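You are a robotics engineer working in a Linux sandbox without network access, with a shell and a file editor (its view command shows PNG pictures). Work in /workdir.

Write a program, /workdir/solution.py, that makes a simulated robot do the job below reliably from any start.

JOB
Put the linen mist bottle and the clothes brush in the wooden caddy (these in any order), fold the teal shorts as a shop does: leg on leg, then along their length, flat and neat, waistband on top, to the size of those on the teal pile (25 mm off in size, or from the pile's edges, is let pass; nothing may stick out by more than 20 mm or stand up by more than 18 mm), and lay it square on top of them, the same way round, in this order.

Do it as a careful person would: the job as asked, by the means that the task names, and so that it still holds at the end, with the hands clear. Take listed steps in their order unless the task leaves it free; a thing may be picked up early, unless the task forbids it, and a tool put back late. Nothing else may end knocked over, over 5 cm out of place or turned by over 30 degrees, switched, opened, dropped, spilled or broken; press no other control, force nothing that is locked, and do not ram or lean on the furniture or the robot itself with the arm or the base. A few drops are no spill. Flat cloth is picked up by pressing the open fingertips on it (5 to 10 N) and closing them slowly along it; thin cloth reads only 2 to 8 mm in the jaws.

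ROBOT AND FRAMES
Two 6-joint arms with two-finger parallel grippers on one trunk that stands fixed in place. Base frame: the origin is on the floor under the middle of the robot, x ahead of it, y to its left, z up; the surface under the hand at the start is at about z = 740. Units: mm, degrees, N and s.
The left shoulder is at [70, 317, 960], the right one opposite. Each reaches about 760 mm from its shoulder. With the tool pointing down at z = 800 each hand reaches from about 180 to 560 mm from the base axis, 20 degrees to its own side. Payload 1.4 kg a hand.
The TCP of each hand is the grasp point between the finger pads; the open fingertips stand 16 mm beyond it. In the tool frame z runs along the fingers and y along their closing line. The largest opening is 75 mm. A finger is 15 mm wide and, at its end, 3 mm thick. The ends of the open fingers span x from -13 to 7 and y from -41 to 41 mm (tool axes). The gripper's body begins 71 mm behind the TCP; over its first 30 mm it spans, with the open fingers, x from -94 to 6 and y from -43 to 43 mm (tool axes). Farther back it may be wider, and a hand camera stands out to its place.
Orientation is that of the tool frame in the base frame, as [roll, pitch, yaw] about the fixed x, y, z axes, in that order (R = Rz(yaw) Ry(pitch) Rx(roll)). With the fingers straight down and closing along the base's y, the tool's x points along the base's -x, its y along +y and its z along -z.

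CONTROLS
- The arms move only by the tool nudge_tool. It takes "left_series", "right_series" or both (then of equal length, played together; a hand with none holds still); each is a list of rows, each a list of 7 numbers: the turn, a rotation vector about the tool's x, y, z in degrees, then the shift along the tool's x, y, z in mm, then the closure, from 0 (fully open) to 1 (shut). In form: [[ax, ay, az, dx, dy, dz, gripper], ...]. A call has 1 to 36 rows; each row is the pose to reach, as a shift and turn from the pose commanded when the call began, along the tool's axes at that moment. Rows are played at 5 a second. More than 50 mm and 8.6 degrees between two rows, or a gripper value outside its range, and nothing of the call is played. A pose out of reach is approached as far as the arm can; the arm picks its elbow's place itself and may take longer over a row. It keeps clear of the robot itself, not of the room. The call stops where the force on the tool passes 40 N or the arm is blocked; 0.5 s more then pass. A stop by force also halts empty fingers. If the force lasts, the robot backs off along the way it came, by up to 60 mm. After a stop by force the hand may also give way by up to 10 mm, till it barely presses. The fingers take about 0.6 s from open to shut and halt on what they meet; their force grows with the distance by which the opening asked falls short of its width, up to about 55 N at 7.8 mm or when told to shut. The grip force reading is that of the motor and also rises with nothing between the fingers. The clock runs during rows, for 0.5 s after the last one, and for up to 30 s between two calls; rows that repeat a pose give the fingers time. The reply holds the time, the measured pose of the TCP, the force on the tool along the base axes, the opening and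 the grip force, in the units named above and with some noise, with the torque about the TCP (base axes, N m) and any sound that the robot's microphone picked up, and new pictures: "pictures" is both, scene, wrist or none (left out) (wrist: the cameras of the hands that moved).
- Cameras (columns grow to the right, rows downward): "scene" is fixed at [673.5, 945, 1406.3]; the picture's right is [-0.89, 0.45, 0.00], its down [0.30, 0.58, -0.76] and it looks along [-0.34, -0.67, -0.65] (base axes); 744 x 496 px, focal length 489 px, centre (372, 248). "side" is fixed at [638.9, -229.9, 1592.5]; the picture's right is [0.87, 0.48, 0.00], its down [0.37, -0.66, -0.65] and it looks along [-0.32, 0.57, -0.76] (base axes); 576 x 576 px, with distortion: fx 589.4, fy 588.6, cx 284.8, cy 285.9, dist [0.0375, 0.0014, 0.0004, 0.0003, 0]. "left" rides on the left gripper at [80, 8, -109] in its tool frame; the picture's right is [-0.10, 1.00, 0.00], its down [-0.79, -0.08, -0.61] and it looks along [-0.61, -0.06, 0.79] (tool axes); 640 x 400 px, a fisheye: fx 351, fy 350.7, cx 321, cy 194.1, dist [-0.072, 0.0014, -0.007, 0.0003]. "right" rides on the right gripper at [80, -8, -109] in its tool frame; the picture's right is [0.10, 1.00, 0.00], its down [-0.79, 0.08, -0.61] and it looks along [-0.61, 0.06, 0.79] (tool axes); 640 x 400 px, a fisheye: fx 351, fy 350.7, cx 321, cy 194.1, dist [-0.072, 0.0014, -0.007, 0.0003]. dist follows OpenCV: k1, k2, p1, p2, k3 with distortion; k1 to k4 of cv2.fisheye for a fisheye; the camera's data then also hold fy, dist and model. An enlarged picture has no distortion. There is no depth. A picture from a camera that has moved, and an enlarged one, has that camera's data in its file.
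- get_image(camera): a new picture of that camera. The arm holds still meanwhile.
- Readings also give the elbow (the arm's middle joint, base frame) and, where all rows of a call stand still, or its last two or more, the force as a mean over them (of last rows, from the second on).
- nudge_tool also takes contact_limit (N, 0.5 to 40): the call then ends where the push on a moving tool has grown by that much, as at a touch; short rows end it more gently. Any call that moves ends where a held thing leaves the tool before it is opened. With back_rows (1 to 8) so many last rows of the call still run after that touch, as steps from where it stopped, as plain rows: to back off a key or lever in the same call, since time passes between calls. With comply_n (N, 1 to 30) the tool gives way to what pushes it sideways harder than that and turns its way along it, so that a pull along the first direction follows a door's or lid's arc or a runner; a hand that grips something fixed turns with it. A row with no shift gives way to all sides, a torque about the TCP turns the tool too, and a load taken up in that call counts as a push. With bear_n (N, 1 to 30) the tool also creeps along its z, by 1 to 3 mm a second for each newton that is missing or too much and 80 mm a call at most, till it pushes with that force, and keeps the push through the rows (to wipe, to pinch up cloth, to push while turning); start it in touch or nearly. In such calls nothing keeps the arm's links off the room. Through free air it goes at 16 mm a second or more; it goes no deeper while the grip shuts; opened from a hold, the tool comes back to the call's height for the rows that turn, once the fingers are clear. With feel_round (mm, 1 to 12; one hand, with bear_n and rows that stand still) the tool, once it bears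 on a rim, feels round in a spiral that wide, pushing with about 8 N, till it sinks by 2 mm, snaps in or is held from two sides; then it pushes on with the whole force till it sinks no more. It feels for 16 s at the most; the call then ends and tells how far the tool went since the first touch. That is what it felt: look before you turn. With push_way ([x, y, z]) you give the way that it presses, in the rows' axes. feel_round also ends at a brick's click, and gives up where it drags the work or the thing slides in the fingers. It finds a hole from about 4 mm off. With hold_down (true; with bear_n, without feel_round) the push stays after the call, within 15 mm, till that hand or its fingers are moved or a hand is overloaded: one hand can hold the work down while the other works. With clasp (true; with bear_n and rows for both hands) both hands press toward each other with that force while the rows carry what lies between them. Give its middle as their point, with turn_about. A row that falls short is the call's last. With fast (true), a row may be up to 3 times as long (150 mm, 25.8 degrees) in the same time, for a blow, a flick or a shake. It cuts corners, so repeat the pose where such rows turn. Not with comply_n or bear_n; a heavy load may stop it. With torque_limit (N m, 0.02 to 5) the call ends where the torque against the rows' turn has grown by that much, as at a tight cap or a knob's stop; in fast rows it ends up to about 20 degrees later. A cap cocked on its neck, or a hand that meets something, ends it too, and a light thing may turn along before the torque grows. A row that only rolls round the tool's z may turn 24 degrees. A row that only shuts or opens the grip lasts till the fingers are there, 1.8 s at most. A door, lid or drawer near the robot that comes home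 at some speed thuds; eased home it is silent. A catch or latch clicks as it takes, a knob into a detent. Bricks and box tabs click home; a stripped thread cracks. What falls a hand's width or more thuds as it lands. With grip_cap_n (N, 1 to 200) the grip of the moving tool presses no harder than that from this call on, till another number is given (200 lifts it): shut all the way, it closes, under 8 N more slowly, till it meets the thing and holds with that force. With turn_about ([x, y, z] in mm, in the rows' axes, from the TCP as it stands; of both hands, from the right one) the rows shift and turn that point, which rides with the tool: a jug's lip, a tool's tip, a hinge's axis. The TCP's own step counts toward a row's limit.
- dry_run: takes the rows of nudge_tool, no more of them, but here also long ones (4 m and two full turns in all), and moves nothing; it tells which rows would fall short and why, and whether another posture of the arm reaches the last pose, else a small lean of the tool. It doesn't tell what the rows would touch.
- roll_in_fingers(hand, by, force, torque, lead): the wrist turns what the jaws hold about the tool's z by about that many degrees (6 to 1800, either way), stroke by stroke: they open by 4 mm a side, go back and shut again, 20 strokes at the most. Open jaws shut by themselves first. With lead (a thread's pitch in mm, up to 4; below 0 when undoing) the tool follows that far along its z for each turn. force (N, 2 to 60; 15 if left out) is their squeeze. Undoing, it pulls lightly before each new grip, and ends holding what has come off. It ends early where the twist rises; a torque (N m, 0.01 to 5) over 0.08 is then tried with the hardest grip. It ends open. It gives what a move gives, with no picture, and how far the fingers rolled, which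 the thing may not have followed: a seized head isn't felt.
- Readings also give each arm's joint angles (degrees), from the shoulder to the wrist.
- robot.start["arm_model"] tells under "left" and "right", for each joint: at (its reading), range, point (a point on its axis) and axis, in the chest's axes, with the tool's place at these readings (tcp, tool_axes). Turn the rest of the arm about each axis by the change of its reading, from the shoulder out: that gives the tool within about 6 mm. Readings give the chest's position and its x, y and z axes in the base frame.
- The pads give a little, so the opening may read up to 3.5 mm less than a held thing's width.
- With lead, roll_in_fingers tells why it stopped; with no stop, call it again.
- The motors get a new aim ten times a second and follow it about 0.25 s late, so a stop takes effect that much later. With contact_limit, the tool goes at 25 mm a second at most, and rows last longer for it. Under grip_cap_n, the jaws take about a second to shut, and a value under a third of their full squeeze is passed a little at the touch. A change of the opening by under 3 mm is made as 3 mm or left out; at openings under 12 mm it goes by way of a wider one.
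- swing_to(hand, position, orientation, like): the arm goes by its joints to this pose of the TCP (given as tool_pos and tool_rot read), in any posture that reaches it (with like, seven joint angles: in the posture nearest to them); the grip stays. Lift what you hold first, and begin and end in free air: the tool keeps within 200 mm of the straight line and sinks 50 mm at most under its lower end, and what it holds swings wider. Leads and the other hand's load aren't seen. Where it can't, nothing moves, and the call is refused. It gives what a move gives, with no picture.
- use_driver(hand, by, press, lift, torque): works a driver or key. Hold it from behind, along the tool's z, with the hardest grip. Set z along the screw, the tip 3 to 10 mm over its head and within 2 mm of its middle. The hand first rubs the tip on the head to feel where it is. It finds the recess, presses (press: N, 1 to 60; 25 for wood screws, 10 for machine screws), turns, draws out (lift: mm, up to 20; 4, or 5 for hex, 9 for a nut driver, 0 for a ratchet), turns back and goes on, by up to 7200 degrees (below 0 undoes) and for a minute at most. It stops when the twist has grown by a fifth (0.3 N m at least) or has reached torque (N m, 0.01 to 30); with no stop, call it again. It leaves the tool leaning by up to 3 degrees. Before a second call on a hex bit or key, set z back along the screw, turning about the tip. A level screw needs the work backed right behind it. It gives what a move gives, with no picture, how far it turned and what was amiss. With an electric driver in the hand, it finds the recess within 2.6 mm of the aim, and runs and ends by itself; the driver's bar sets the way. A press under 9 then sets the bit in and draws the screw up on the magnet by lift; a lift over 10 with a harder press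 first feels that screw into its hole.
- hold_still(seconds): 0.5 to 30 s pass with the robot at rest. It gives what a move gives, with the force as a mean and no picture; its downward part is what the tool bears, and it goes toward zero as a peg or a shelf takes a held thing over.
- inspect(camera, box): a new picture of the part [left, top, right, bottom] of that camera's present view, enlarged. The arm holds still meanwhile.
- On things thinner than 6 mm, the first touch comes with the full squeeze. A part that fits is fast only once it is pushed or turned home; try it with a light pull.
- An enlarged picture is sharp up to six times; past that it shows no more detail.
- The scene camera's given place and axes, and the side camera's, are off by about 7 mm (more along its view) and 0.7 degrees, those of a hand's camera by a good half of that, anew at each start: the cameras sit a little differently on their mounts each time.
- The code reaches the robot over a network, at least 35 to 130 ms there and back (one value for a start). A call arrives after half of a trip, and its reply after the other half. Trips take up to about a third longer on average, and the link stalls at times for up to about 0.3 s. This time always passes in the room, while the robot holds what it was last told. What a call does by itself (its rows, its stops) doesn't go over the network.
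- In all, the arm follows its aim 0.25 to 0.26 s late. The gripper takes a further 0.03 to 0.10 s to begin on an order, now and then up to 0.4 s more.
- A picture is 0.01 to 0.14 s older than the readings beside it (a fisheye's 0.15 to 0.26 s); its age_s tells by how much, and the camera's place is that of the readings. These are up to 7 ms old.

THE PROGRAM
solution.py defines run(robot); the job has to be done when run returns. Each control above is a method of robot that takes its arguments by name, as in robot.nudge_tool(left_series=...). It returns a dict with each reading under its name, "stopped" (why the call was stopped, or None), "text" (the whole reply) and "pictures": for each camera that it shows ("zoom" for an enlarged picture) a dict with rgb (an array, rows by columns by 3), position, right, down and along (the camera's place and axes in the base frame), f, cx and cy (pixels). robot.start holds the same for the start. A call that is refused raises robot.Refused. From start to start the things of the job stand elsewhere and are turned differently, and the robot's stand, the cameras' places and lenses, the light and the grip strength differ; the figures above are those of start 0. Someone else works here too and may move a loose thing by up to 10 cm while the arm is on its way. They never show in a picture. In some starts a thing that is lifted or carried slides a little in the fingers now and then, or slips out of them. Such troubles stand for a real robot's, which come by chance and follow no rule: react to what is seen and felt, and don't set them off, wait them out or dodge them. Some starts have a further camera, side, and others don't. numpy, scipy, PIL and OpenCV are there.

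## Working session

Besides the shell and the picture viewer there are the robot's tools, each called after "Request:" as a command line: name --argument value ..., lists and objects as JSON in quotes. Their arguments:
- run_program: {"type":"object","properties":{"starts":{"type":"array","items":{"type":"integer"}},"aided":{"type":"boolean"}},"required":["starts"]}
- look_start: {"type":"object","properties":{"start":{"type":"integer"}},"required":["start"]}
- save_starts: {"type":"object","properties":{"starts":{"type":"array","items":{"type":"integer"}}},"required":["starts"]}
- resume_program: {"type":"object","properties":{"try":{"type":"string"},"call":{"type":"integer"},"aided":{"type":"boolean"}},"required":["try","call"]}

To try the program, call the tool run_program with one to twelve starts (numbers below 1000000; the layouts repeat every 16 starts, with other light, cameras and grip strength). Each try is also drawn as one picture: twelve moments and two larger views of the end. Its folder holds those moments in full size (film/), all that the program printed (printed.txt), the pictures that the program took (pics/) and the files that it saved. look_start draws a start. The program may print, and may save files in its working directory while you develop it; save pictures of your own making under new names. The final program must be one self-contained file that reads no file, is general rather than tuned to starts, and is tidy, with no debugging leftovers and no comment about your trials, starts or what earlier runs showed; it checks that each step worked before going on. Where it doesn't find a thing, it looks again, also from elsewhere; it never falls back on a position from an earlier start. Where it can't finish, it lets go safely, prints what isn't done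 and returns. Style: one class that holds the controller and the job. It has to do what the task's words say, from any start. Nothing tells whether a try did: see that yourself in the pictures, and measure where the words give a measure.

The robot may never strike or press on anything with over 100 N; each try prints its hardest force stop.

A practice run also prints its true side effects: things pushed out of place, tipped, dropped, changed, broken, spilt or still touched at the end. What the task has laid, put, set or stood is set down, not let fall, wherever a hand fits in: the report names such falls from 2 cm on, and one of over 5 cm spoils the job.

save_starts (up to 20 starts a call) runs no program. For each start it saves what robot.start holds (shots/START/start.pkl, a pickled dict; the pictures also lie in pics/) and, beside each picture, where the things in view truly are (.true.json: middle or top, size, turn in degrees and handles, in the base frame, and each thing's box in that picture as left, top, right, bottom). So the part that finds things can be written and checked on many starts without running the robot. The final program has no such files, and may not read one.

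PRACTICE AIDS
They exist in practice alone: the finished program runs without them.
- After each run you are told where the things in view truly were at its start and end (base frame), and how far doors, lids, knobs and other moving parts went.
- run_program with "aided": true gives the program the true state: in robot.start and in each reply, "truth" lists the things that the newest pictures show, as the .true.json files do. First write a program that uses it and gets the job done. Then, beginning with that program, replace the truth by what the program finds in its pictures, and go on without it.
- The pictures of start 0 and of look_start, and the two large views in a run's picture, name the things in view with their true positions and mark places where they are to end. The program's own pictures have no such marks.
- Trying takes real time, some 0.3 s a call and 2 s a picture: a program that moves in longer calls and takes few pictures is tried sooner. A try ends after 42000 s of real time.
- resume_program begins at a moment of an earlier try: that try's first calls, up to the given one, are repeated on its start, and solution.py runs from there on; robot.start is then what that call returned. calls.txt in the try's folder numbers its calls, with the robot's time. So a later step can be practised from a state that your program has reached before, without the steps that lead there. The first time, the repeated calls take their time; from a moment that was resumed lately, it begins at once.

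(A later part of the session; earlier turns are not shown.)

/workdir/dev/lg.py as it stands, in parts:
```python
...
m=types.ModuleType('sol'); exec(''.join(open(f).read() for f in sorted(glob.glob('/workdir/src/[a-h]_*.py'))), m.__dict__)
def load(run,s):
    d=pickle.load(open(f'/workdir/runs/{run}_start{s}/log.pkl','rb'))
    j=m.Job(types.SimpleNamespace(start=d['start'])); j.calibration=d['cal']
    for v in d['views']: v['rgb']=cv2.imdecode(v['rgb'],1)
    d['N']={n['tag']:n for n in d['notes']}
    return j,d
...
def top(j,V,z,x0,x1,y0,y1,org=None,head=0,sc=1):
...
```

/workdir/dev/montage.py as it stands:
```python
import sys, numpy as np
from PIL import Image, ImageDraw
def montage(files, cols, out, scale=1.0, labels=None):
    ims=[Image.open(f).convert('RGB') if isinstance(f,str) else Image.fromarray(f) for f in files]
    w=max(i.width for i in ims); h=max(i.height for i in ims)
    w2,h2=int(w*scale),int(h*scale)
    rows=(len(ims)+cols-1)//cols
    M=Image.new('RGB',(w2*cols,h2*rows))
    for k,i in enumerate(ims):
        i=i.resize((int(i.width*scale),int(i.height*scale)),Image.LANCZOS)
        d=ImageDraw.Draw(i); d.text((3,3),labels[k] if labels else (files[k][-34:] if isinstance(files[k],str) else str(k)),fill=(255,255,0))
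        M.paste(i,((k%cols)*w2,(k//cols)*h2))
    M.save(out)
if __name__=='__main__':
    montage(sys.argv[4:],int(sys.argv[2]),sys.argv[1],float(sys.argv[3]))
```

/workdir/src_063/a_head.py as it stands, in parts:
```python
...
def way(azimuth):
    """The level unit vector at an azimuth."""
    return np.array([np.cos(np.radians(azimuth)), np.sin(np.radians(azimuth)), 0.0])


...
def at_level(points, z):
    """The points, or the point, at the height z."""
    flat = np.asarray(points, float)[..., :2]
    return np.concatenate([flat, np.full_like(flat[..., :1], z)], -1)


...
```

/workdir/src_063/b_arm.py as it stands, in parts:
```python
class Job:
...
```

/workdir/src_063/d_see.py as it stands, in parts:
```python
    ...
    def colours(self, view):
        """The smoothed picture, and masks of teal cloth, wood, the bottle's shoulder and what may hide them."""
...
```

Request:
run_program --starts '[128,129,130,131,132,133,135,136,137,138,140,142]'

```text
start 128: the program ran to its end; ended at 391 s after 284 calls; force stops 0; side effects: none; picture: runs/064_start128/film.png
truly, at the start (base frame, mm): linen mist bottle middle [353.0, 447.0, 799.0], turned -89.0 degrees; wooden caddy top [592.0, 499.0, 746.0], turned -76.0 degrees; clothes brush middle [378.0, 565.0, 754.0], turned -31.0 degrees; teal shorts middle [458.0, 100.0, 743.0], its own corners (two of the hem, then the upper outer ends) [[220.0, 417.0, 746.0], [220.0, -217.0, 746.0], [700.0, -98.0, 747.0], [699.0, 295.0, 751.0]], the middle of its top edge [700.0, 100.0, 742.0], 100% lying open
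truly, at the end (base frame, mm): linen mist bottle middle [619.0, 536.0, 805.0], turned -92.0 degrees; wooden caddy top [592.0, 499.0, 746.0], turned -76.0 degrees; clothes brush middle [588.0, 470.0, 760.0], turned 12.0 degrees; teal shorts middle [552.0, -395.0, 781.0], its own corners (two of the hem, then the upper outer ends) [[592.0, -573.0, 768.0], [582.0, -561.0, 774.0], [686.0, -480.0, 795.0], [692.0, -474.0, 774.0]], the middle of its top edge [720.0, -293.0, 777.0], 30% lying open; folded teal shorts middle [556.0, -411.0, 764.0], turned -100.0 degrees; folded teal shorts middle [550.0, -414.0, 748.0], turned -102.0 degrees; wooden caddy middle [592.0, 499.0, 757.0], turned -76.0 degrees

start 129: the program ran to its end; ended at 393 s after 284 calls; force stops 0; side effects: none; picture: runs/064_start129/film.png
truly, at the start (base frame, mm): linen mist bottle middle [310.0, 467.0, 799.0], turned -114.0 degrees; wooden caddy top [531.0, 526.0, 746.0], turned -54.0 degrees; clothes brush middle [329.0, 539.0, 754.0], turned -16.0 degrees; teal shorts middle [458.0, 100.0, 743.0], its own corners (two of the hem, then the upper outer ends) [[220.0, 417.0, 746.0], [220.0, -217.0, 746.0], [700.0, -98.0, 747.0], [699.0, 295.0, 751.0]], the middle of its top edge [700.0, 100.0, 742.0], 100% lying open; wooden caddy middle [531.0, 526.0, 757.0], turned -54.0 degrees
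truly, at the end (base frame, mm): linen mist bottle middle [539.0, 567.0, 805.0], turned -119.0 degrees; wooden caddy top [532.0, 524.0, 746.0], turned -53.0 degrees; clothes brush middle [541.0, 495.0, 760.0], turned 37.0 degrees; teal shorts middle [450.0, -411.0, 781.0], its own corners (two of the hem, then the upper outer ends) [[540.0, -558.0, 776.0], [527.0, -559.0, 773.0], [603.0, -453.0, 795.0], [609.0, -448.0, 775.0]], the middle of its top edge [581.0, -264.0, 778.0], 29% lying open; folded teal shorts middle [463.0, -418.0, 764.0], turned -80.0 degrees; folded teal shorts middle [460.0, -425.0, 748.0], turned -83.0 degrees; wooden caddy middle [532.0, 524.0, 757.0], turned -53.0 degrees

start 130: the program ran to its end; ended at 395 s after 285 calls; force stops 0; side effects: none; picture: runs/064_start130/film.png
truly, at the start (base frame, mm): linen mist bottle middle [288.0, 453.0, 799.0], turned -79.0 degrees; wooden caddy top [581.0, 505.0, 746.0], turned -92.0 degrees; clothes brush middle [392.0, 534.0, 754.0], turned 22.0 degrees; teal shorts middle [458.0, 100.0, 743.0], its own corners (two of the hem, then the upper outer ends) [[220.0, 417.0, 746.0], [220.0, -217.0, 746.0], [700.0, -98.0, 747.0], [699.0, 295.0, 751.0]], the middle of its top edge [700.0, 100.0, 742.0], 100% lying open; wooden caddy middle [581.0, 505.0, 757.0], turned -92.0 degrees
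truly, at the end (base frame, mm): linen mist bottle middle [619.0, 527.0, 805.0], turned -61.0 degrees; wooden caddy top [581.0, 504.0, 746.0], turned -92.0 degrees; clothes brush middle [583.0, 477.0, 760.0], turned -2.0 degrees; teal shorts middle [399.0, -399.0, 781.0], its own corners (two of the hem, then the upper outer ends) [[463.0, -579.0, 770.0], [440.0, -576.0, 764.0], [550.0, -433.0, 792.0], [551.0, -439.0, 776.0]], the middle of its top edge [528.0, -251.0, 777.0], 30% lying open; folded teal shorts middle [404.0, -412.0, 764.0], turned -85.0 degrees; folded teal shorts middle [399.0, -423.0, 748.0], turned -87.0 degrees; wooden caddy middle [581.0, 504.0, 757.0], turned -92.0 degrees

start 131: the program ran to its end; ended at 428 s after 302 calls; force stops 0; side effects: none; picture: runs/064_start131/film.png
truly, at the start (base frame, mm): linen mist bottle middle [280.0, 467.0, 799.0], turned -96.0 degrees; wooden caddy top [535.0, 512.0, 746.0], turned -124.0 degrees; clothes brush middle [284.0, 559.0, 754.0], turned 7.0 degrees; teal shorts middle [458.0, 100.0, 743.0], its own corners (two of the hem, then the upper outer ends) [[220.0, 417.0, 746.0], [220.0, -217.0, 746.0], [700.0, -98.0, 747.0], [699.0, 295.0, 751.0]], the middle of its top edge [700.0, 100.0, 742.0], 100% lying open
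truly, at the end (base frame, mm): linen mist bottle middle [519.0, 557.0, 805.0], turned -104.0 degrees; wooden caddy top [535.0, 512.0, 746.0], turned -124.0 degrees; clothes brush middle [559.0, 483.0, 760.0], turned 54.0 degrees; teal shorts middle [561.0, -403.0, 781.0], its own corners (two of the hem, then the upper outer ends) [[641.0, -569.0, 773.0], [571.0, -520.0, 773.0], [715.0, -443.0, 792.0], [717.0, -430.0, 779.0]], the middle of its top edge [687.0, -249.0, 780.0], 30% lying open; wooden caddy middle [535.0, 512.0, 757.0], turned -124.0 degrees; folded teal shorts middle [581.0, -428.0, 764.0], turned -83.0 degrees; folded teal shorts middle [577.0, -437.0, 748.0], turned -86.0 degrees

start 132: the program ran to its end; ended at 407 s after 284 calls; force stops 0; side effects: none; picture: runs/064_start132/film.png
truly, at the start (base frame, mm): linen mist bottle middle [400.0, 465.0, 799.0], turned -82.0 degrees; wooden caddy top [556.0, 512.0, 746.0], turned -114.0 degrees; clothes brush middle [377.0, 578.0, 754.0], turned 20.0 degrees; teal shorts middle [458.0, 100.0, 743.0], its own corners (two of the hem, then the upper outer ends) [[220.0, 417.0, 746.0], [220.0, -217.0, 746.0], [700.0, -98.0, 747.0], [699.0, 295.0, 751.0]], the middle of its top edge [700.0, 100.0, 742.0], 100% lying open; wooden caddy middle [556.0, 512.0, 757.0], turned -114.0 degrees
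truly, at the end (base frame, mm): linen mist bottle middle [601.0, 521.0, 805.0], turned -85.0 degrees; wooden caddy top [556.0, 511.0, 746.0], turned -114.0 degrees; clothes brush middle [537.0, 487.0, 760.0], turned -23.0 degrees; teal shorts middle [547.0, -367.0, 782.0], its own corners (two of the hem, then the upper outer ends) [[651.0, -524.0, 773.0], [627.0, -513.0, 773.0], [708.0, -394.0, 790.0], [711.0, -389.0, 774.0]], the middle of its top edge [669.0, -207.0, 776.0], 31% lying open; folded teal shorts middle [560.0, -382.0, 764.0], turned -76.0 degrees; folded teal shorts middle [556.0, -387.0, 748.0], turned -78.0 degrees; wooden caddy middle [556.0, 511.0, 757.0], turned -114.0 degrees

start 133: the program ran to its end; ended at 413 s after 286 calls; force stops 0; side effects: none; picture: runs/064_start133/film.png
truly, at the start (base frame, mm): linen mist bottle middle [456.0, 432.0, 799.0], turned -91.0 degrees; wooden caddy top [592.0, 512.0, 746.0], turned -68.0 degrees; clothes brush middle [263.0, 469.0, 754.0], turned -16.0 degrees; teal shorts middle [458.0, 100.0, 743.0], its own corners (two of the hem, then the upper outer ends) [[220.0, 417.0, 746.0], [220.0, -217.0, 746.0], [700.0, -98.0, 747.0], [699.0, 295.0, 751.0]], the middle of its top edge [700.0, 100.0, 742.0], 100% lying open; wooden caddy middle [592.0, 512.0, 757.0], turned -68.0 degrees
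truly, at the end (base frame, mm): linen mist bottle middle [606.0, 548.0, 805.0], turned -86.0 degrees; wooden caddy top [592.0, 511.0, 746.0], turned -67.0 degrees; clothes brush middle [593.0, 481.0, 760.0], turned 21.0 degrees; teal shorts middle [486.0, -392.0, 781.0], its own corners (two of the hem, then the upper outer ends) [[522.0, -575.0, 772.0], [508.0, -567.0, 773.0], [628.0, -459.0, 798.0], [631.0, -458.0, 778.0]], the middle of its top edge [644.0, -269.0, 777.0], 30% lying open; folded teal shorts middle [497.0, -414.0, 764.0], turned -99.0 degrees; folded teal shorts middle [491.0, -417.0, 748.0], turned -102.0 degrees; wooden caddy middle [592.0, 511.0, 757.0], turned -67.0 degrees

start 135: the program ran to its end; ended at 425 s after 284 calls; force stops 0; side effects: none; picture: runs/064_start135/film.png
truly, at the start (base frame, mm): linen mist bottle middle [301.0, 455.0, 799.0], turned -109.0 degrees; wooden caddy top [526.0, 516.0, 746.0], turned -63.0 degrees; clothes brush middle [266.0, 544.0, 754.0], turned -46.0 degrees; teal shorts middle [458.0, 100.0, 743.0], its own corners (two of the hem, then the upper outer ends) [[220.0, 417.0, 746.0], [220.0, -217.0, 746.0], [700.0, -98.0, 747.0], [699.0, 295.0, 751.0]], the middle of its top edge [700.0, 100.0, 742.0], 100% lying open; wooden caddy middle [526.0, 516.0, 757.0], turned -63.0 degrees
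truly, at the end (base frame, mm): linen mist bottle middle [545.0, 554.0, 805.0], turned -113.0 degrees; wooden caddy top [527.0, 513.0, 746.0], turned -62.0 degrees; clothes brush middle [535.0, 484.0, 760.0], turned 28.0 degrees; teal shorts middle [417.0, -379.0, 781.0], its own corners (two of the hem, then the upper outer ends) [[447.0, -562.0, 773.0], [432.0, -557.0, 773.0], [551.0, -468.0, 784.0], [562.0, -446.0, 778.0]], the middle of its top edge [579.0, -275.0, 788.0], 30% lying open; folded teal shorts middle [429.0, -400.0, 764.0], turned -99.0 degrees; folded teal shorts middle [423.0, -404.0, 748.0], turned -102.0 degrees; wooden caddy middle [527.0, 513.0, 757.0], turned -62.0 degrees

start 136: the program ran to its end; ended at 418 s after 285 calls; force stops 0; side effects: none; picture: runs/064_start136/film.png
truly, at the start (base frame, mm): linen mist bottle middle [395.0, 433.0, 799.0], turned -83.0 degrees; wooden caddy top [598.0, 467.0, 746.0], turned -67.0 degrees; clothes brush middle [321.0, 576.0, 754.0], turned -43.0 degrees; teal shorts middle [458.0, 100.0, 743.0], its own corners (two of the hem, then the upper outer ends) [[220.0, 417.0, 746.0], [220.0, -217.0, 746.0], [700.0, -98.0, 747.0], [699.0, 295.0, 751.0]], the middle of its top edge [700.0, 100.0, 742.0], 100% lying open
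truly, at the end (base frame, mm): linen mist bottle middle [618.0, 506.0, 805.0], turned -84.0 degrees; wooden caddy top [598.0, 466.0, 746.0], turned -67.0 degrees; clothes brush middle [601.0, 436.0, 760.0], turned 25.0 degrees; teal shorts middle [486.0, -395.0, 780.0], its own corners (two of the hem, then the upper outer ends) [[580.0, -555.0, 767.0], [565.0, -563.0, 773.0], [637.0, -433.0, 792.0], [639.0, -428.0, 778.0]], the middle of its top edge [609.0, -241.0, 778.0], 31% lying open; folded teal shorts middle [499.0, -414.0, 764.0], turned -84.0 degrees; folded teal shorts middle [494.0, -424.0, 748.0], turned -86.0 degrees; wooden caddy middle [598.0, 466.0, 757.0], turned -67.0 degrees

start 137: the program ran to its end; ended at 418 s after 284 calls; force stops 0; side effects: none; picture: runs/064_start137/film.png
truly, at the start (base frame, mm): linen mist bottle middle [380.0, 464.0, 799.0], turned -88.0 degrees; wooden caddy top [541.0, 495.0, 746.0], turned -97.0 degrees; clothes brush middle [281.0, 529.0, 754.0], turned -15.0 degrees; teal shorts middle [458.0, 100.0, 743.0], its own corners (two of the hem, then the upper outer ends) [[220.0, 417.0, 746.0], [220.0, -217.0, 746.0], [700.0, -98.0, 747.0], [699.0, 295.0, 751.0]], the middle of its top edge [700.0, 100.0, 742.0], 100% lying open
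truly, at the end (base frame, mm): linen mist bottle middle [579.0, 516.0, 805.0], turned -91.0 degrees; wooden caddy top [541.0, 492.0, 746.0], turned -96.0 degrees; clothes brush middle [529.0, 464.0, 760.0], turned -5.0 degrees; teal shorts middle [442.0, -404.0, 780.0], its own corners (two of the hem, then the upper outer ends) [[536.0, -562.0, 773.0], [529.0, -564.0, 766.0], [595.0, -438.0, 793.0], [596.0, -434.0, 778.0]], the middle of its top edge [561.0, -248.0, 777.0], 30% lying open; folded teal shorts middle [457.0, -409.0, 764.0], turned -78.0 degrees; folded teal shorts middle [455.0, -415.0, 748.0], turned -81.0 degrees; wooden caddy middle [541.0, 492.0, 757.0], turned -96.0 degrees

start 138: the program ran to its end; ended at 422 s after 285 calls; force stops 0; side effects: none; picture: runs/064_start138/film.png
truly, at the start (base frame, mm): linen mist bottle middle [427.0, 440.0, 799.0], turned -110.0 degrees; wooden caddy top [591.0, 494.0, 746.0], turned -106.0 degrees; clothes brush middle [302.0, 542.0, 754.0], turned -45.0 degrees; teal shorts middle [458.0, 100.0, 743.0], its own corners (two of the hem, then the upper outer ends) [[220.0, 417.0, 746.0], [220.0, -217.0, 746.0], [700.0, -98.0, 747.0], [699.0, 295.0, 751.0]], the middle of its top edge [700.0, 100.0, 742.0], 100% lying open; wooden caddy middle [591.0, 494.0, 757.0], turned -106.0 degrees
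truly, at the end (base frame, mm): linen mist bottle middle [623.0, 504.0, 805.0], turned -110.0 degrees; wooden caddy top [590.0, 492.0, 746.0], turned -106.0 degrees; clothes brush middle [570.0, 466.0, 760.0], turned -15.0 degrees; teal shorts middle [391.0, -405.0, 780.0], its own corners (two of the hem, then the upper outer ends) [[423.0, -582.0, 771.0], [408.0, -583.0, 769.0], [536.0, -476.0, 794.0], [547.0, -467.0, 773.0]], the middle of its top edge [558.0, -287.0, 779.0], 31% lying open; folded teal shorts middle [401.0, -417.0, 764.0], turned -93.0 degrees; folded teal shorts middle [393.0, -425.0, 748.0], turned -96.0 degrees; wooden caddy middle [590.0, 492.0, 757.0], turned -106.0 degrees

start 140: the program ran to its end; ended at 412 s after 284 calls; force stops 0; side effects: none; picture: runs/064_start140/film.png
truly, at the start (base frame, mm): linen mist bottle middle [367.0, 458.0, 799.0], turned -115.0 degrees; wooden caddy top [535.0, 533.0, 746.0], turned -56.0 degrees; clothes brush middle [363.0, 571.0, 754.0], turned -24.0 degrees; teal shorts middle [458.0, 100.0, 743.0], its own corners (two of the hem, then the upper outer ends) [[220.0, 417.0, 746.0], [220.0, -217.0, 746.0], [700.0, -98.0, 747.0], [699.0, 295.0, 751.0]], the middle of its top edge [700.0, 100.0, 742.0], 100% lying open; wooden caddy middle [535.0, 533.0, 757.0], turned -56.0 degrees
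truly, at the end (base frame, mm): linen mist bottle middle [546.0, 572.0, 805.0], turned -114.0 degrees; wooden caddy top [535.0, 533.0, 746.0], turned -56.0 degrees; clothes brush middle [543.0, 504.0, 760.0], turned 33.0 degrees; teal shorts middle [511.0, -361.0, 781.0], its own corners (two of the hem, then the upper outer ends) [[593.0, -525.0, 774.0], [573.0, -523.0, 773.0], [664.0, -408.0, 789.0], [668.0, -404.0, 778.0]], the middle of its top edge [646.0, -217.0, 777.0], 30% lying open; folded teal shorts middle [528.0, -381.0, 764.0], turned -83.0 degrees; folded teal shorts middle [523.0, -391.0, 748.0], turned -86.0 degrees; wooden caddy middle [535.0, 533.0, 757.0], turned -56.0 degrees

start 142: the program ran to its end; ended at 411 s after 284 calls; force stops 0; side effects: none; picture: runs/064_start142/film.png
truly, at the start (base frame, mm): linen mist bottle middle [365.0, 466.0, 799.0], turned -116.0 degrees; wooden caddy top [563.0, 515.0, 746.0], turned -88.0 degrees; clothes brush middle [352.0, 582.0, 754.0], turned 23.0 degrees; teal shorts middle [458.0, 100.0, 743.0], its own corners (two of the hem, then the upper outer ends) [[220.0, 417.0, 746.0], [220.0, -217.0, 746.0], [700.0, -98.0, 747.0], [699.0, 295.0, 751.0]], the middle of its top edge [700.0, 100.0, 742.0], 100% lying open; wooden caddy middle [563.0, 515.0, 757.0], turned -88.0 degrees
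truly, at the end (base frame, mm): linen mist bottle middle [593.0, 538.0, 805.0], turned -121.0 degrees; wooden caddy top [563.0, 515.0, 746.0], turned -88.0 degrees; clothes brush middle [562.0, 484.0, 760.0], turned 0.0 degrees; teal shorts middle [550.0, -365.0, 781.0], its own corners (two of the hem, then the upper outer ends) [[566.0, -546.0, 774.0], [559.0, -533.0, 773.0], [674.0, -466.0, 793.0], [677.0, -458.0, 777.0]], the middle of its top edge [727.0, -280.0, 779.0], 29% lying open; folded teal shorts middle [565.0, -398.0, 764.0], turned -108.0 degrees; folded teal shorts middle [564.0, -397.0, 748.0], turned -110.0 degrees; wooden caddy middle [563.0, 515.0, 757.0], turned -88.0 degrees
```

```bash
cd /workdir; cat runs/064_start*/printed.txt; cd dev && cat > ends064.py <<'EOF'
E={128:([[592,-573,768],[582,-561,774],[686,-480,795],[692,-474,774],[720,-293,777]],(556,-411,-100)),
129:([[540,-558,776],[527,-559,773],[603,-453,795],[609,-448,775],[581,-264,778]],(463,-418,-80)),
130:([[463,-579,770],[440,-576,764],[550,-433,792],[551,-439,776],[528,-251,777]],(404,-412,-85)),
131:([[641,-569,773],[571,-520,773],[715,-443,792],[717,-430,779],[687,-249,780]],(581,-428,-83)),
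132:([[651,-524,773],[627,-513,773],[708,-394,790],[711,-389,774],[669,-207,776]],(560,-382,-76)),
133:([[522,-575,772],[508,-567,773],[628,-459,798],[631,-458,778],[644,-269,777]],(497,-414,-99)),
135:([[447,-562,773],[432,-557,773],[551,-468,784],[562,-446,778],[579,-275,788]],(429,-400,-99)),
136:([[580,-555,767],[565,-563,773],[637,-433,792],[639,-428,778],[609,-241,778]],(499,-414,-84)),
137:([[536,-562,773],[529,-564,766],[595,-438,793],[596,-434,778],[561,-248,777]],(457,-409,-78)),
138:([[423,-582,771],[408,-583,769],[536,-476,794],[547,-467,773],[558,-287,779]],(401,-417,-93)),
140:([[593,-525,774],[573,-523,773],[664,-408,789],[668,-404,778],[646,-217,777]],(528,-381,-83)),
142:([[566,-546,774],[559,-533,773],[674,-466,793],[677,-458,777],[727,-280,779]],(565,-398,-108))}
EOF
cat > t34.py <<'EOF'
"unaided runs: top views from the program's own pictures, and true points in pile coords"
from lg import *
import json, importlib
run=sys.argv[1]; E=importlib.import_module('ends'+run).E
j=m.Job(types.SimpleNamespace(start=pickle.load(open('/workdir/shots/4/start.pkl','rb'))))
j.camera=lambda v,c=None:(np.array(v['position']),np.column_stack([v['right'],v['down'],v['along']]))
def views(s):
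    out=[]
    for p in sorted(glob.glob(f'/workdir/runs/{run}_start{s}/pics/*_right.json'))[-6:]:
        v=json.load(open(p)); v['rgb']=cv2.imread(p[:-4]+'png')[...,::-1].copy(); out.append(v)
    return out
ims=[];lab=[]
for s,(pts,(x,y,yaw)) in E.items():
    h=yaw+90; c=np.array([x,y,0.])-139*m.way(h)+158.5*m.way(h+90)
    uv=[[round((q-c)@m.way(h)),round((q-c)@m.way(h+90))] for q in np.array(pts,float)]
    print(s,'hem',*uv[:2],'waist',*uv[2:4],'neck',uv[4])
    V=views(s); v=V[-3]; im=v['rgb'].copy()
    before=j.colours(V[0])['teal'][0]
    cv2.drawContours(im,cv2.findContours(before.astype(np.uint8),cv2.RETR_EXTERNAL,cv2.CHAIN_APPROX_NONE)[0],-1,(255,0,0),1)
    im=top(j,V[3:],772,-60,340,-370,50,c,h); b=top(j,V[:3],772,-60,340,-370,50,c,h)
    mk=(b[...,1].astype(int)-b[...,0]>18).astype(np.uint8)
    im=np.clip(im.astype(float)*1.5,0,255).astype(np.uint8)
    cv2.drawContours(im,cv2.findContours(mk,cv2.RETR_EXTERNAL,cv2.CHAIN_APPROX_NONE)[0],-1,(255,0,0),1)
    ims.append(im); lab.append(str(s))
montage(ims,4,'m2.png',0.9,lab)
EOF
python3 t34.py 064
```

```text
128 hem [203, -312] [191, -302] waist [279, -204] [284, -197] neck [280, -14]
129 hem [191, -310] [178, -308] waist [271, -217] [278, -213] neck [282, -27]
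130 hem [183, -330] [161, -325] waist [283, -192] [283, -198] neck [277, -9]
131 hem [181, -306] [118, -249] waist [270, -190] [274, -177] neck [266, 6]
132 hem [193, -318] [172, -302] waist [280, -206] [284, -202] neck [287, -15]
133 hem [189, -314] [174, -308] waist [275, -182] [278, -181] neck [262, 8]
135 hem [182, -316] [167, -313] waist [270, -207] [278, -183] neck [268, -12]
136 hem [205, -307] [189, -314] waist [274, -192] [277, -187] neck [266, 2]
137 hem [184, -325] [177, -325] waist [268, -216] [270, -212] neck [274, -23]
138 hem [170, -322] [155, -324] waist [277, -210] [287, -201] neck [289, -20]
140 hem [186, -309] [166, -305] waist [271, -202] [275, -198] neck [276, -10]
142 hem [186, -299] [175, -289] waist [264, -189] [264, -181] neck [257, 4]
```

View /workdir/dev/m2.png

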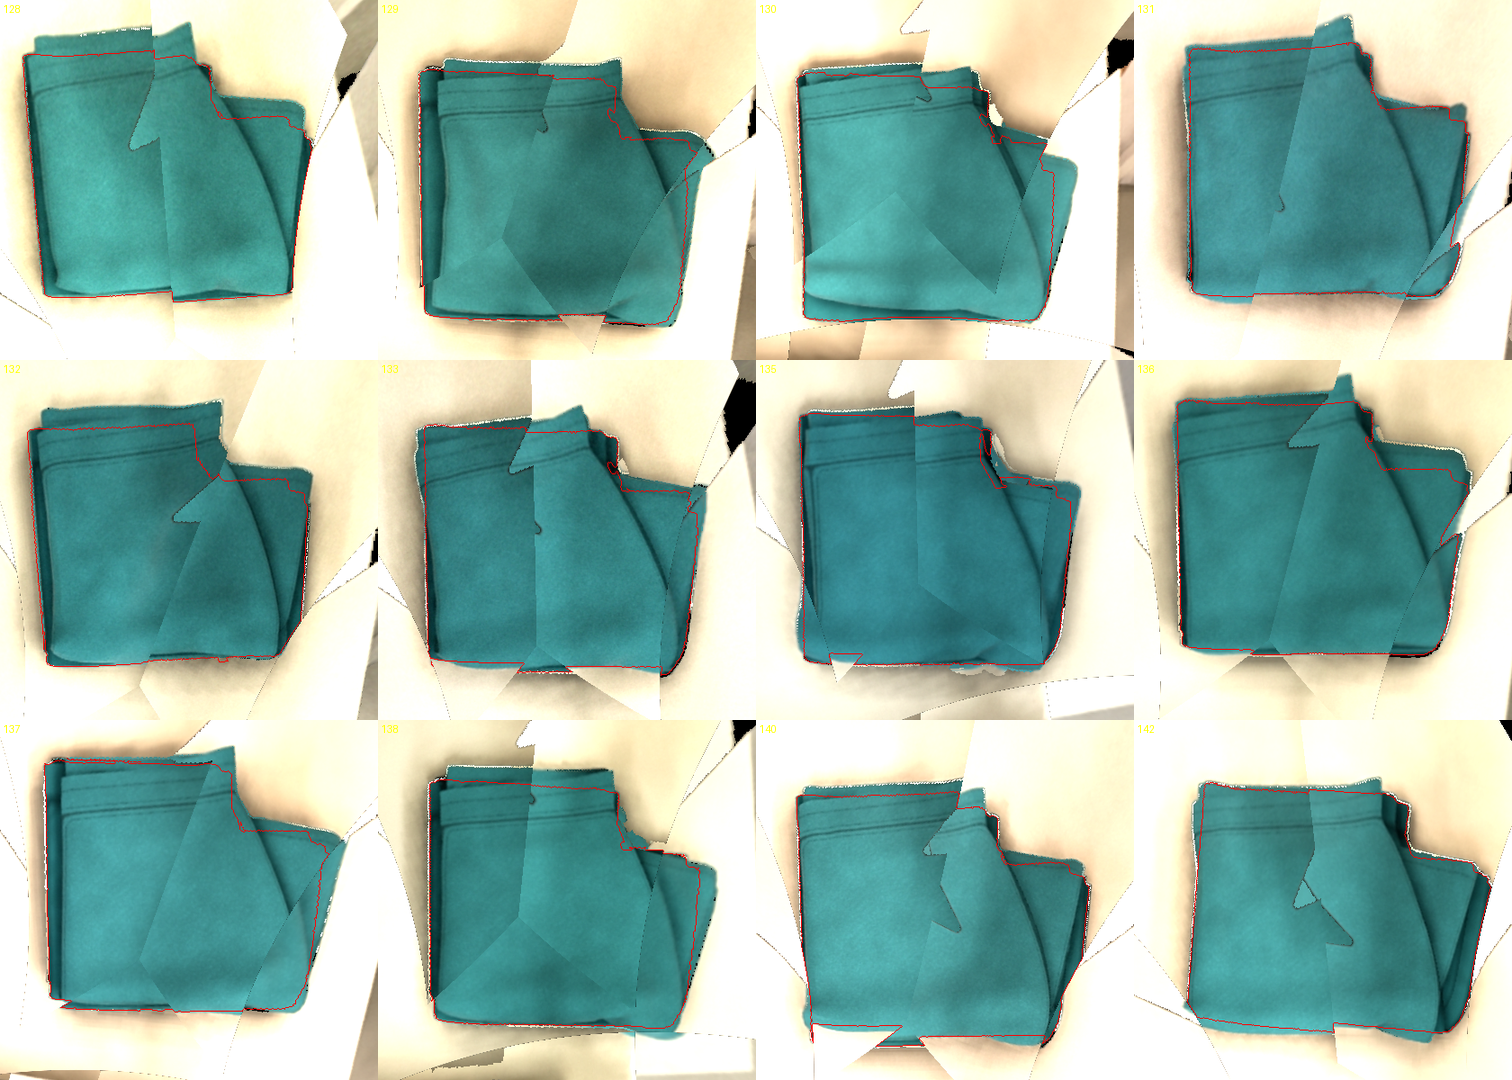

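View /workdir/runs/064_start131/film.png

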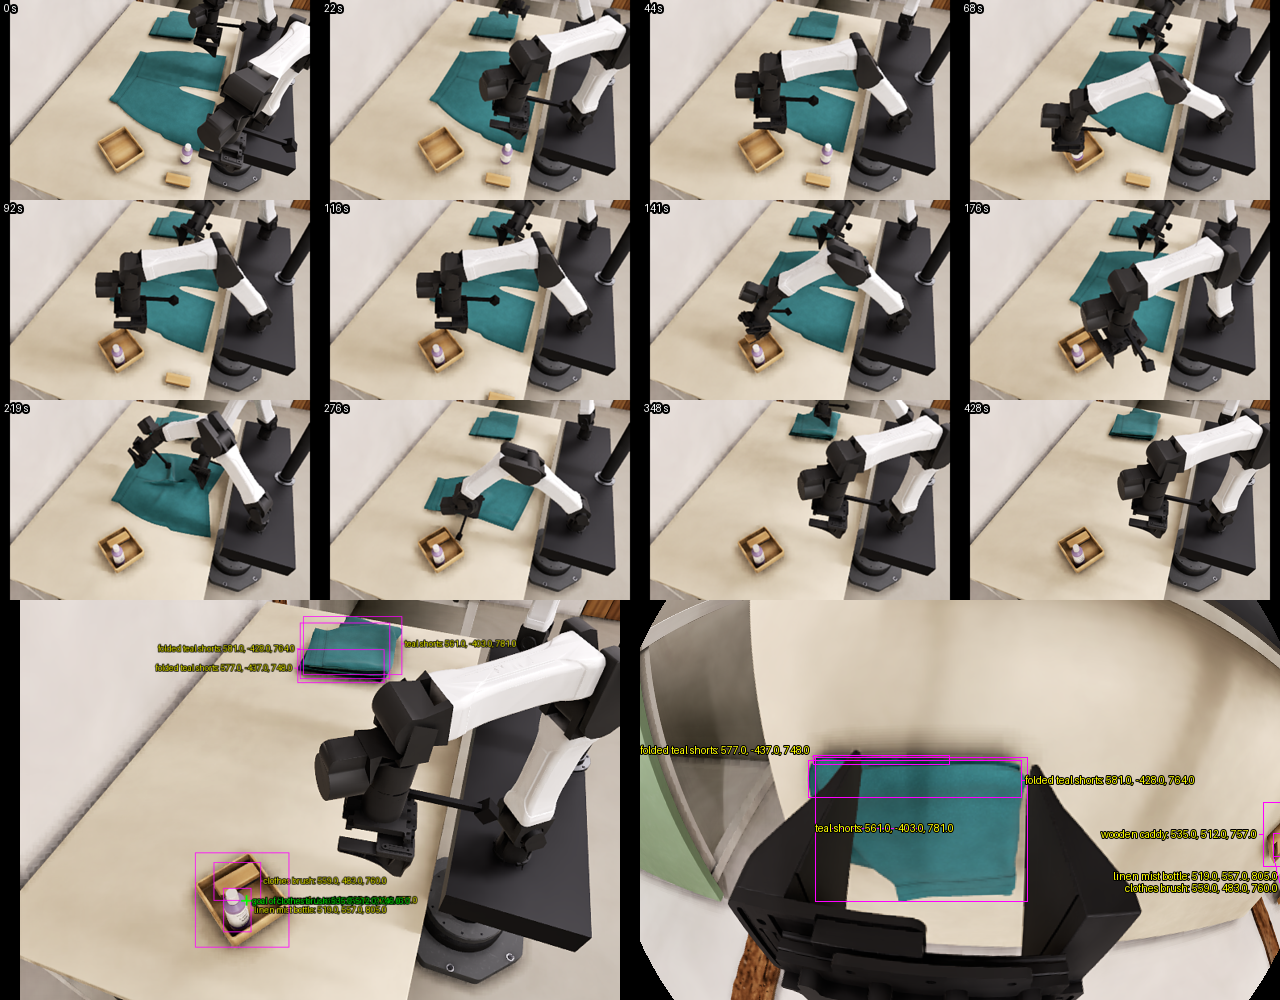

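```bash
cd /workdir/dev && python3 - <<'EOF'
from lg import *
ims=[];lab=[]
P=sorted(glob.glob('/workdir/runs/064_start131/pics/*.png'))
for p in P[-11:]:
    ims.append(cv2.imread(p)[::-1,::-1,::-1].copy()); lab.append(p.split('/')[-1])
montage(ims,4,'m2.png',0.6,lab)
EOF
awk '$1>=195 && $1<=245' ../runs/064_start131/calls.txt | awk '{printf "%s:%s:%s ", $1,$2,substr($4,1,3)}'; echo; awk '$1>=177 && $1<=227' ../runs/064_start132/calls.txt | awk '{printf "%s:%s:%s ", $1,$2,substr($4,1,3)}'
```

```text
195:241.5:nud 196:243.1:swi 197:244.6:swi 198:245.8:hol 199:245.9:get 200:246.9:swi 201:248.2:hol 202:248.3:get 203:249.6:swi 204:250.9:swi 205:252.1:hol 206:252.2:get 207:253.6:swi 208:254.8:hol 209:254.9:get 210:255.8:swi 211:257.0:hol 212:257.1:get 213:258.9:swi 214:260.1:hol 215:260.2:get 216:261.6:swi 217:262.8:hol 218:262.9:get 219:264.8:swi 220:265.9:hol 221:266.1:get 222:267.7:swi 223:268.8:nud 224:271.2:nud 225:276.4:nud 226:277.5:nud 227:279.6:swi 228:280.6:nud 229:283.1:nud 230:286.2:nud 231:287.2:nud 232:288.5:nud 233:290.3:nud 234:293.9:nud 235:295.5:hol 236:299.6:nud 237:303.5:nud 238:304.3:nud 239:305.4:nud 240:307.7:nud 241:309.3:nud 242:311.1:swi 243:314.9:nud 244:317.3:nud 245:319.2:nud 
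177:222.3:nud 178:223.9:swi 179:225.3:swi 180:226.5:hol 181:226.5:get 182:227.5:swi 183:228.7:hol 184:228.8:get 185:230.1:swi 186:231.3:swi 187:232.5:hol 188:232.6:get 189:233.9:swi 190:235.1:hol 191:235.1:get 192:236.0:swi 193:237.2:hol 194:237.3:get 195:239.0:swi 196:240.2:hol 197:240.2:get 198:241.6:swi 199:242.8:hol 200:242.8:get 201:244.6:swi 202:245.8:hol 203:245.9:get 204:247.4:swi 205:248.5:nud 206:250.9:nud 207:254.2:nud 208:255.0:nud 209:257.1:swi 210:258.0:nud 211:260.5:nud 212:263.8:nud 213:264.8:nud 214:266.0:nud 215:267.7:nud 216:271.1:nud 217:272.7:hol 218:276.5:nud 219:279.7:nud 220:280.6:nud 221:286.7:nud 222:288.9:nud 223:290.5:nud 224:292.4:swi 225:296.3:nud 226:298.7:nud 227:300.3:nud 
```

View /workdir/dev/m2.png

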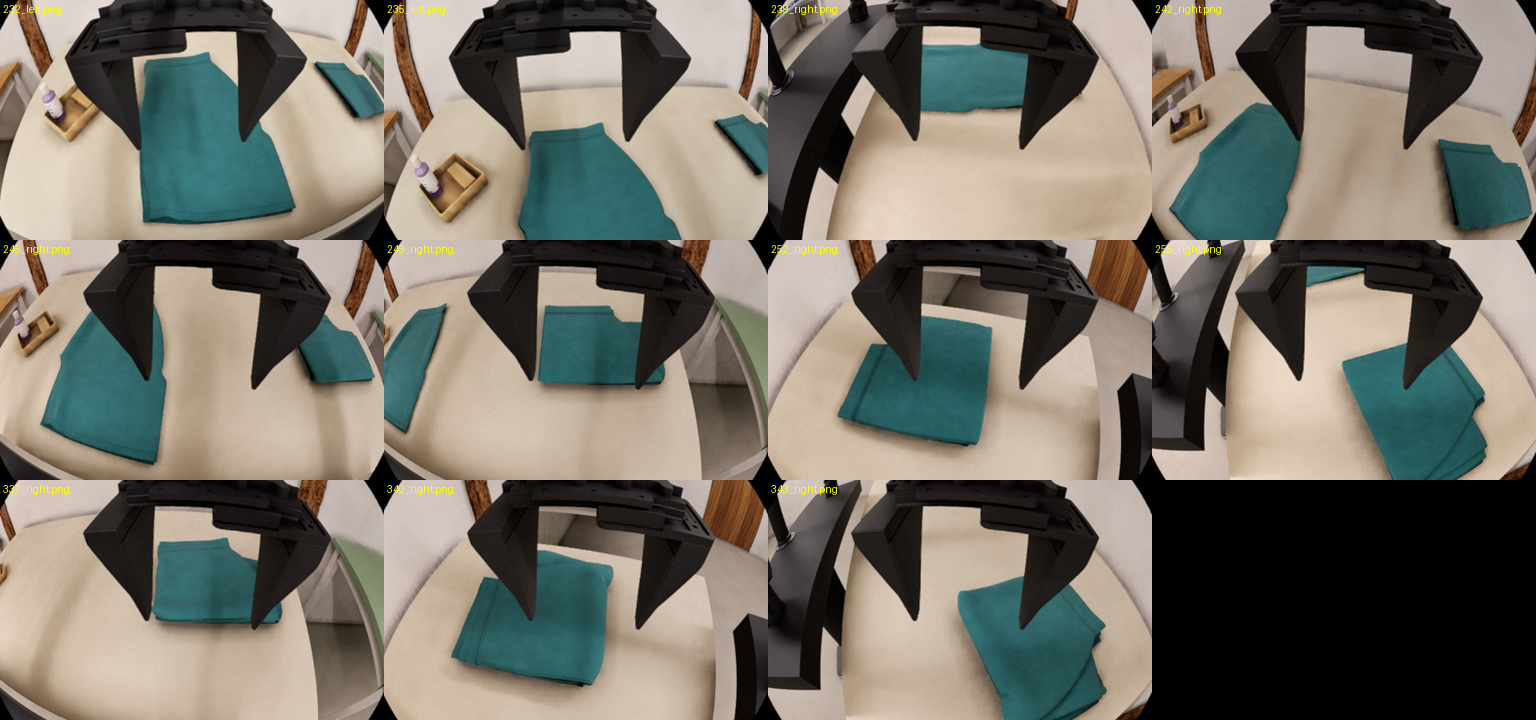

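```bash
cd /workdir/dev && python3 - <<'EOF'
from lg import *
ims=[];lab=[]
for s in (96,98,100,103,107,111):
    j,d=load('061',s); n=[n for n in d['notes'] if n['tag']=='pile'][0]; V=d['views'][n['views']-3:n['views']]
    ps=d['N']['end']['truth']['folded teal shorts']; p=max(ps,key=lambda p:p.get('centre',p.get('top'))[2])
    if s==96: print({k:v for k,v in p.items() if k!='box'})
    h=p['yaw']+90; c=m.at_level(p.get('centre',p.get('top')),0)-139*m.way(h)+158.5*m.way(h+90)
    for tag,VV,z in (('pile',V,766),('end',d['views'][d['N']['end']['views']-3:d['N']['end']['views']],775)):
        im=top(j,VV,z,-40,320,-360,40,c,h); im=np.clip(im*1.5,0,255).astype(np.uint8)
        cv2.rectangle(im,(40,42),(357,320),(255,0,0),1); ims.append(im); lab.append(f'{s} {tag}')
montage(ims,4,'m2.png',0.95,lab)
EOF
```

```text
{'name': 'folded teal shorts', 'centre': [556.0, -411.0, 764.0], 'size': [317.0, 278.0, 16.0], 'yaw': -100.0, 'tilt': 0, 'foot_top_z': [756.0, 772.0]}
```

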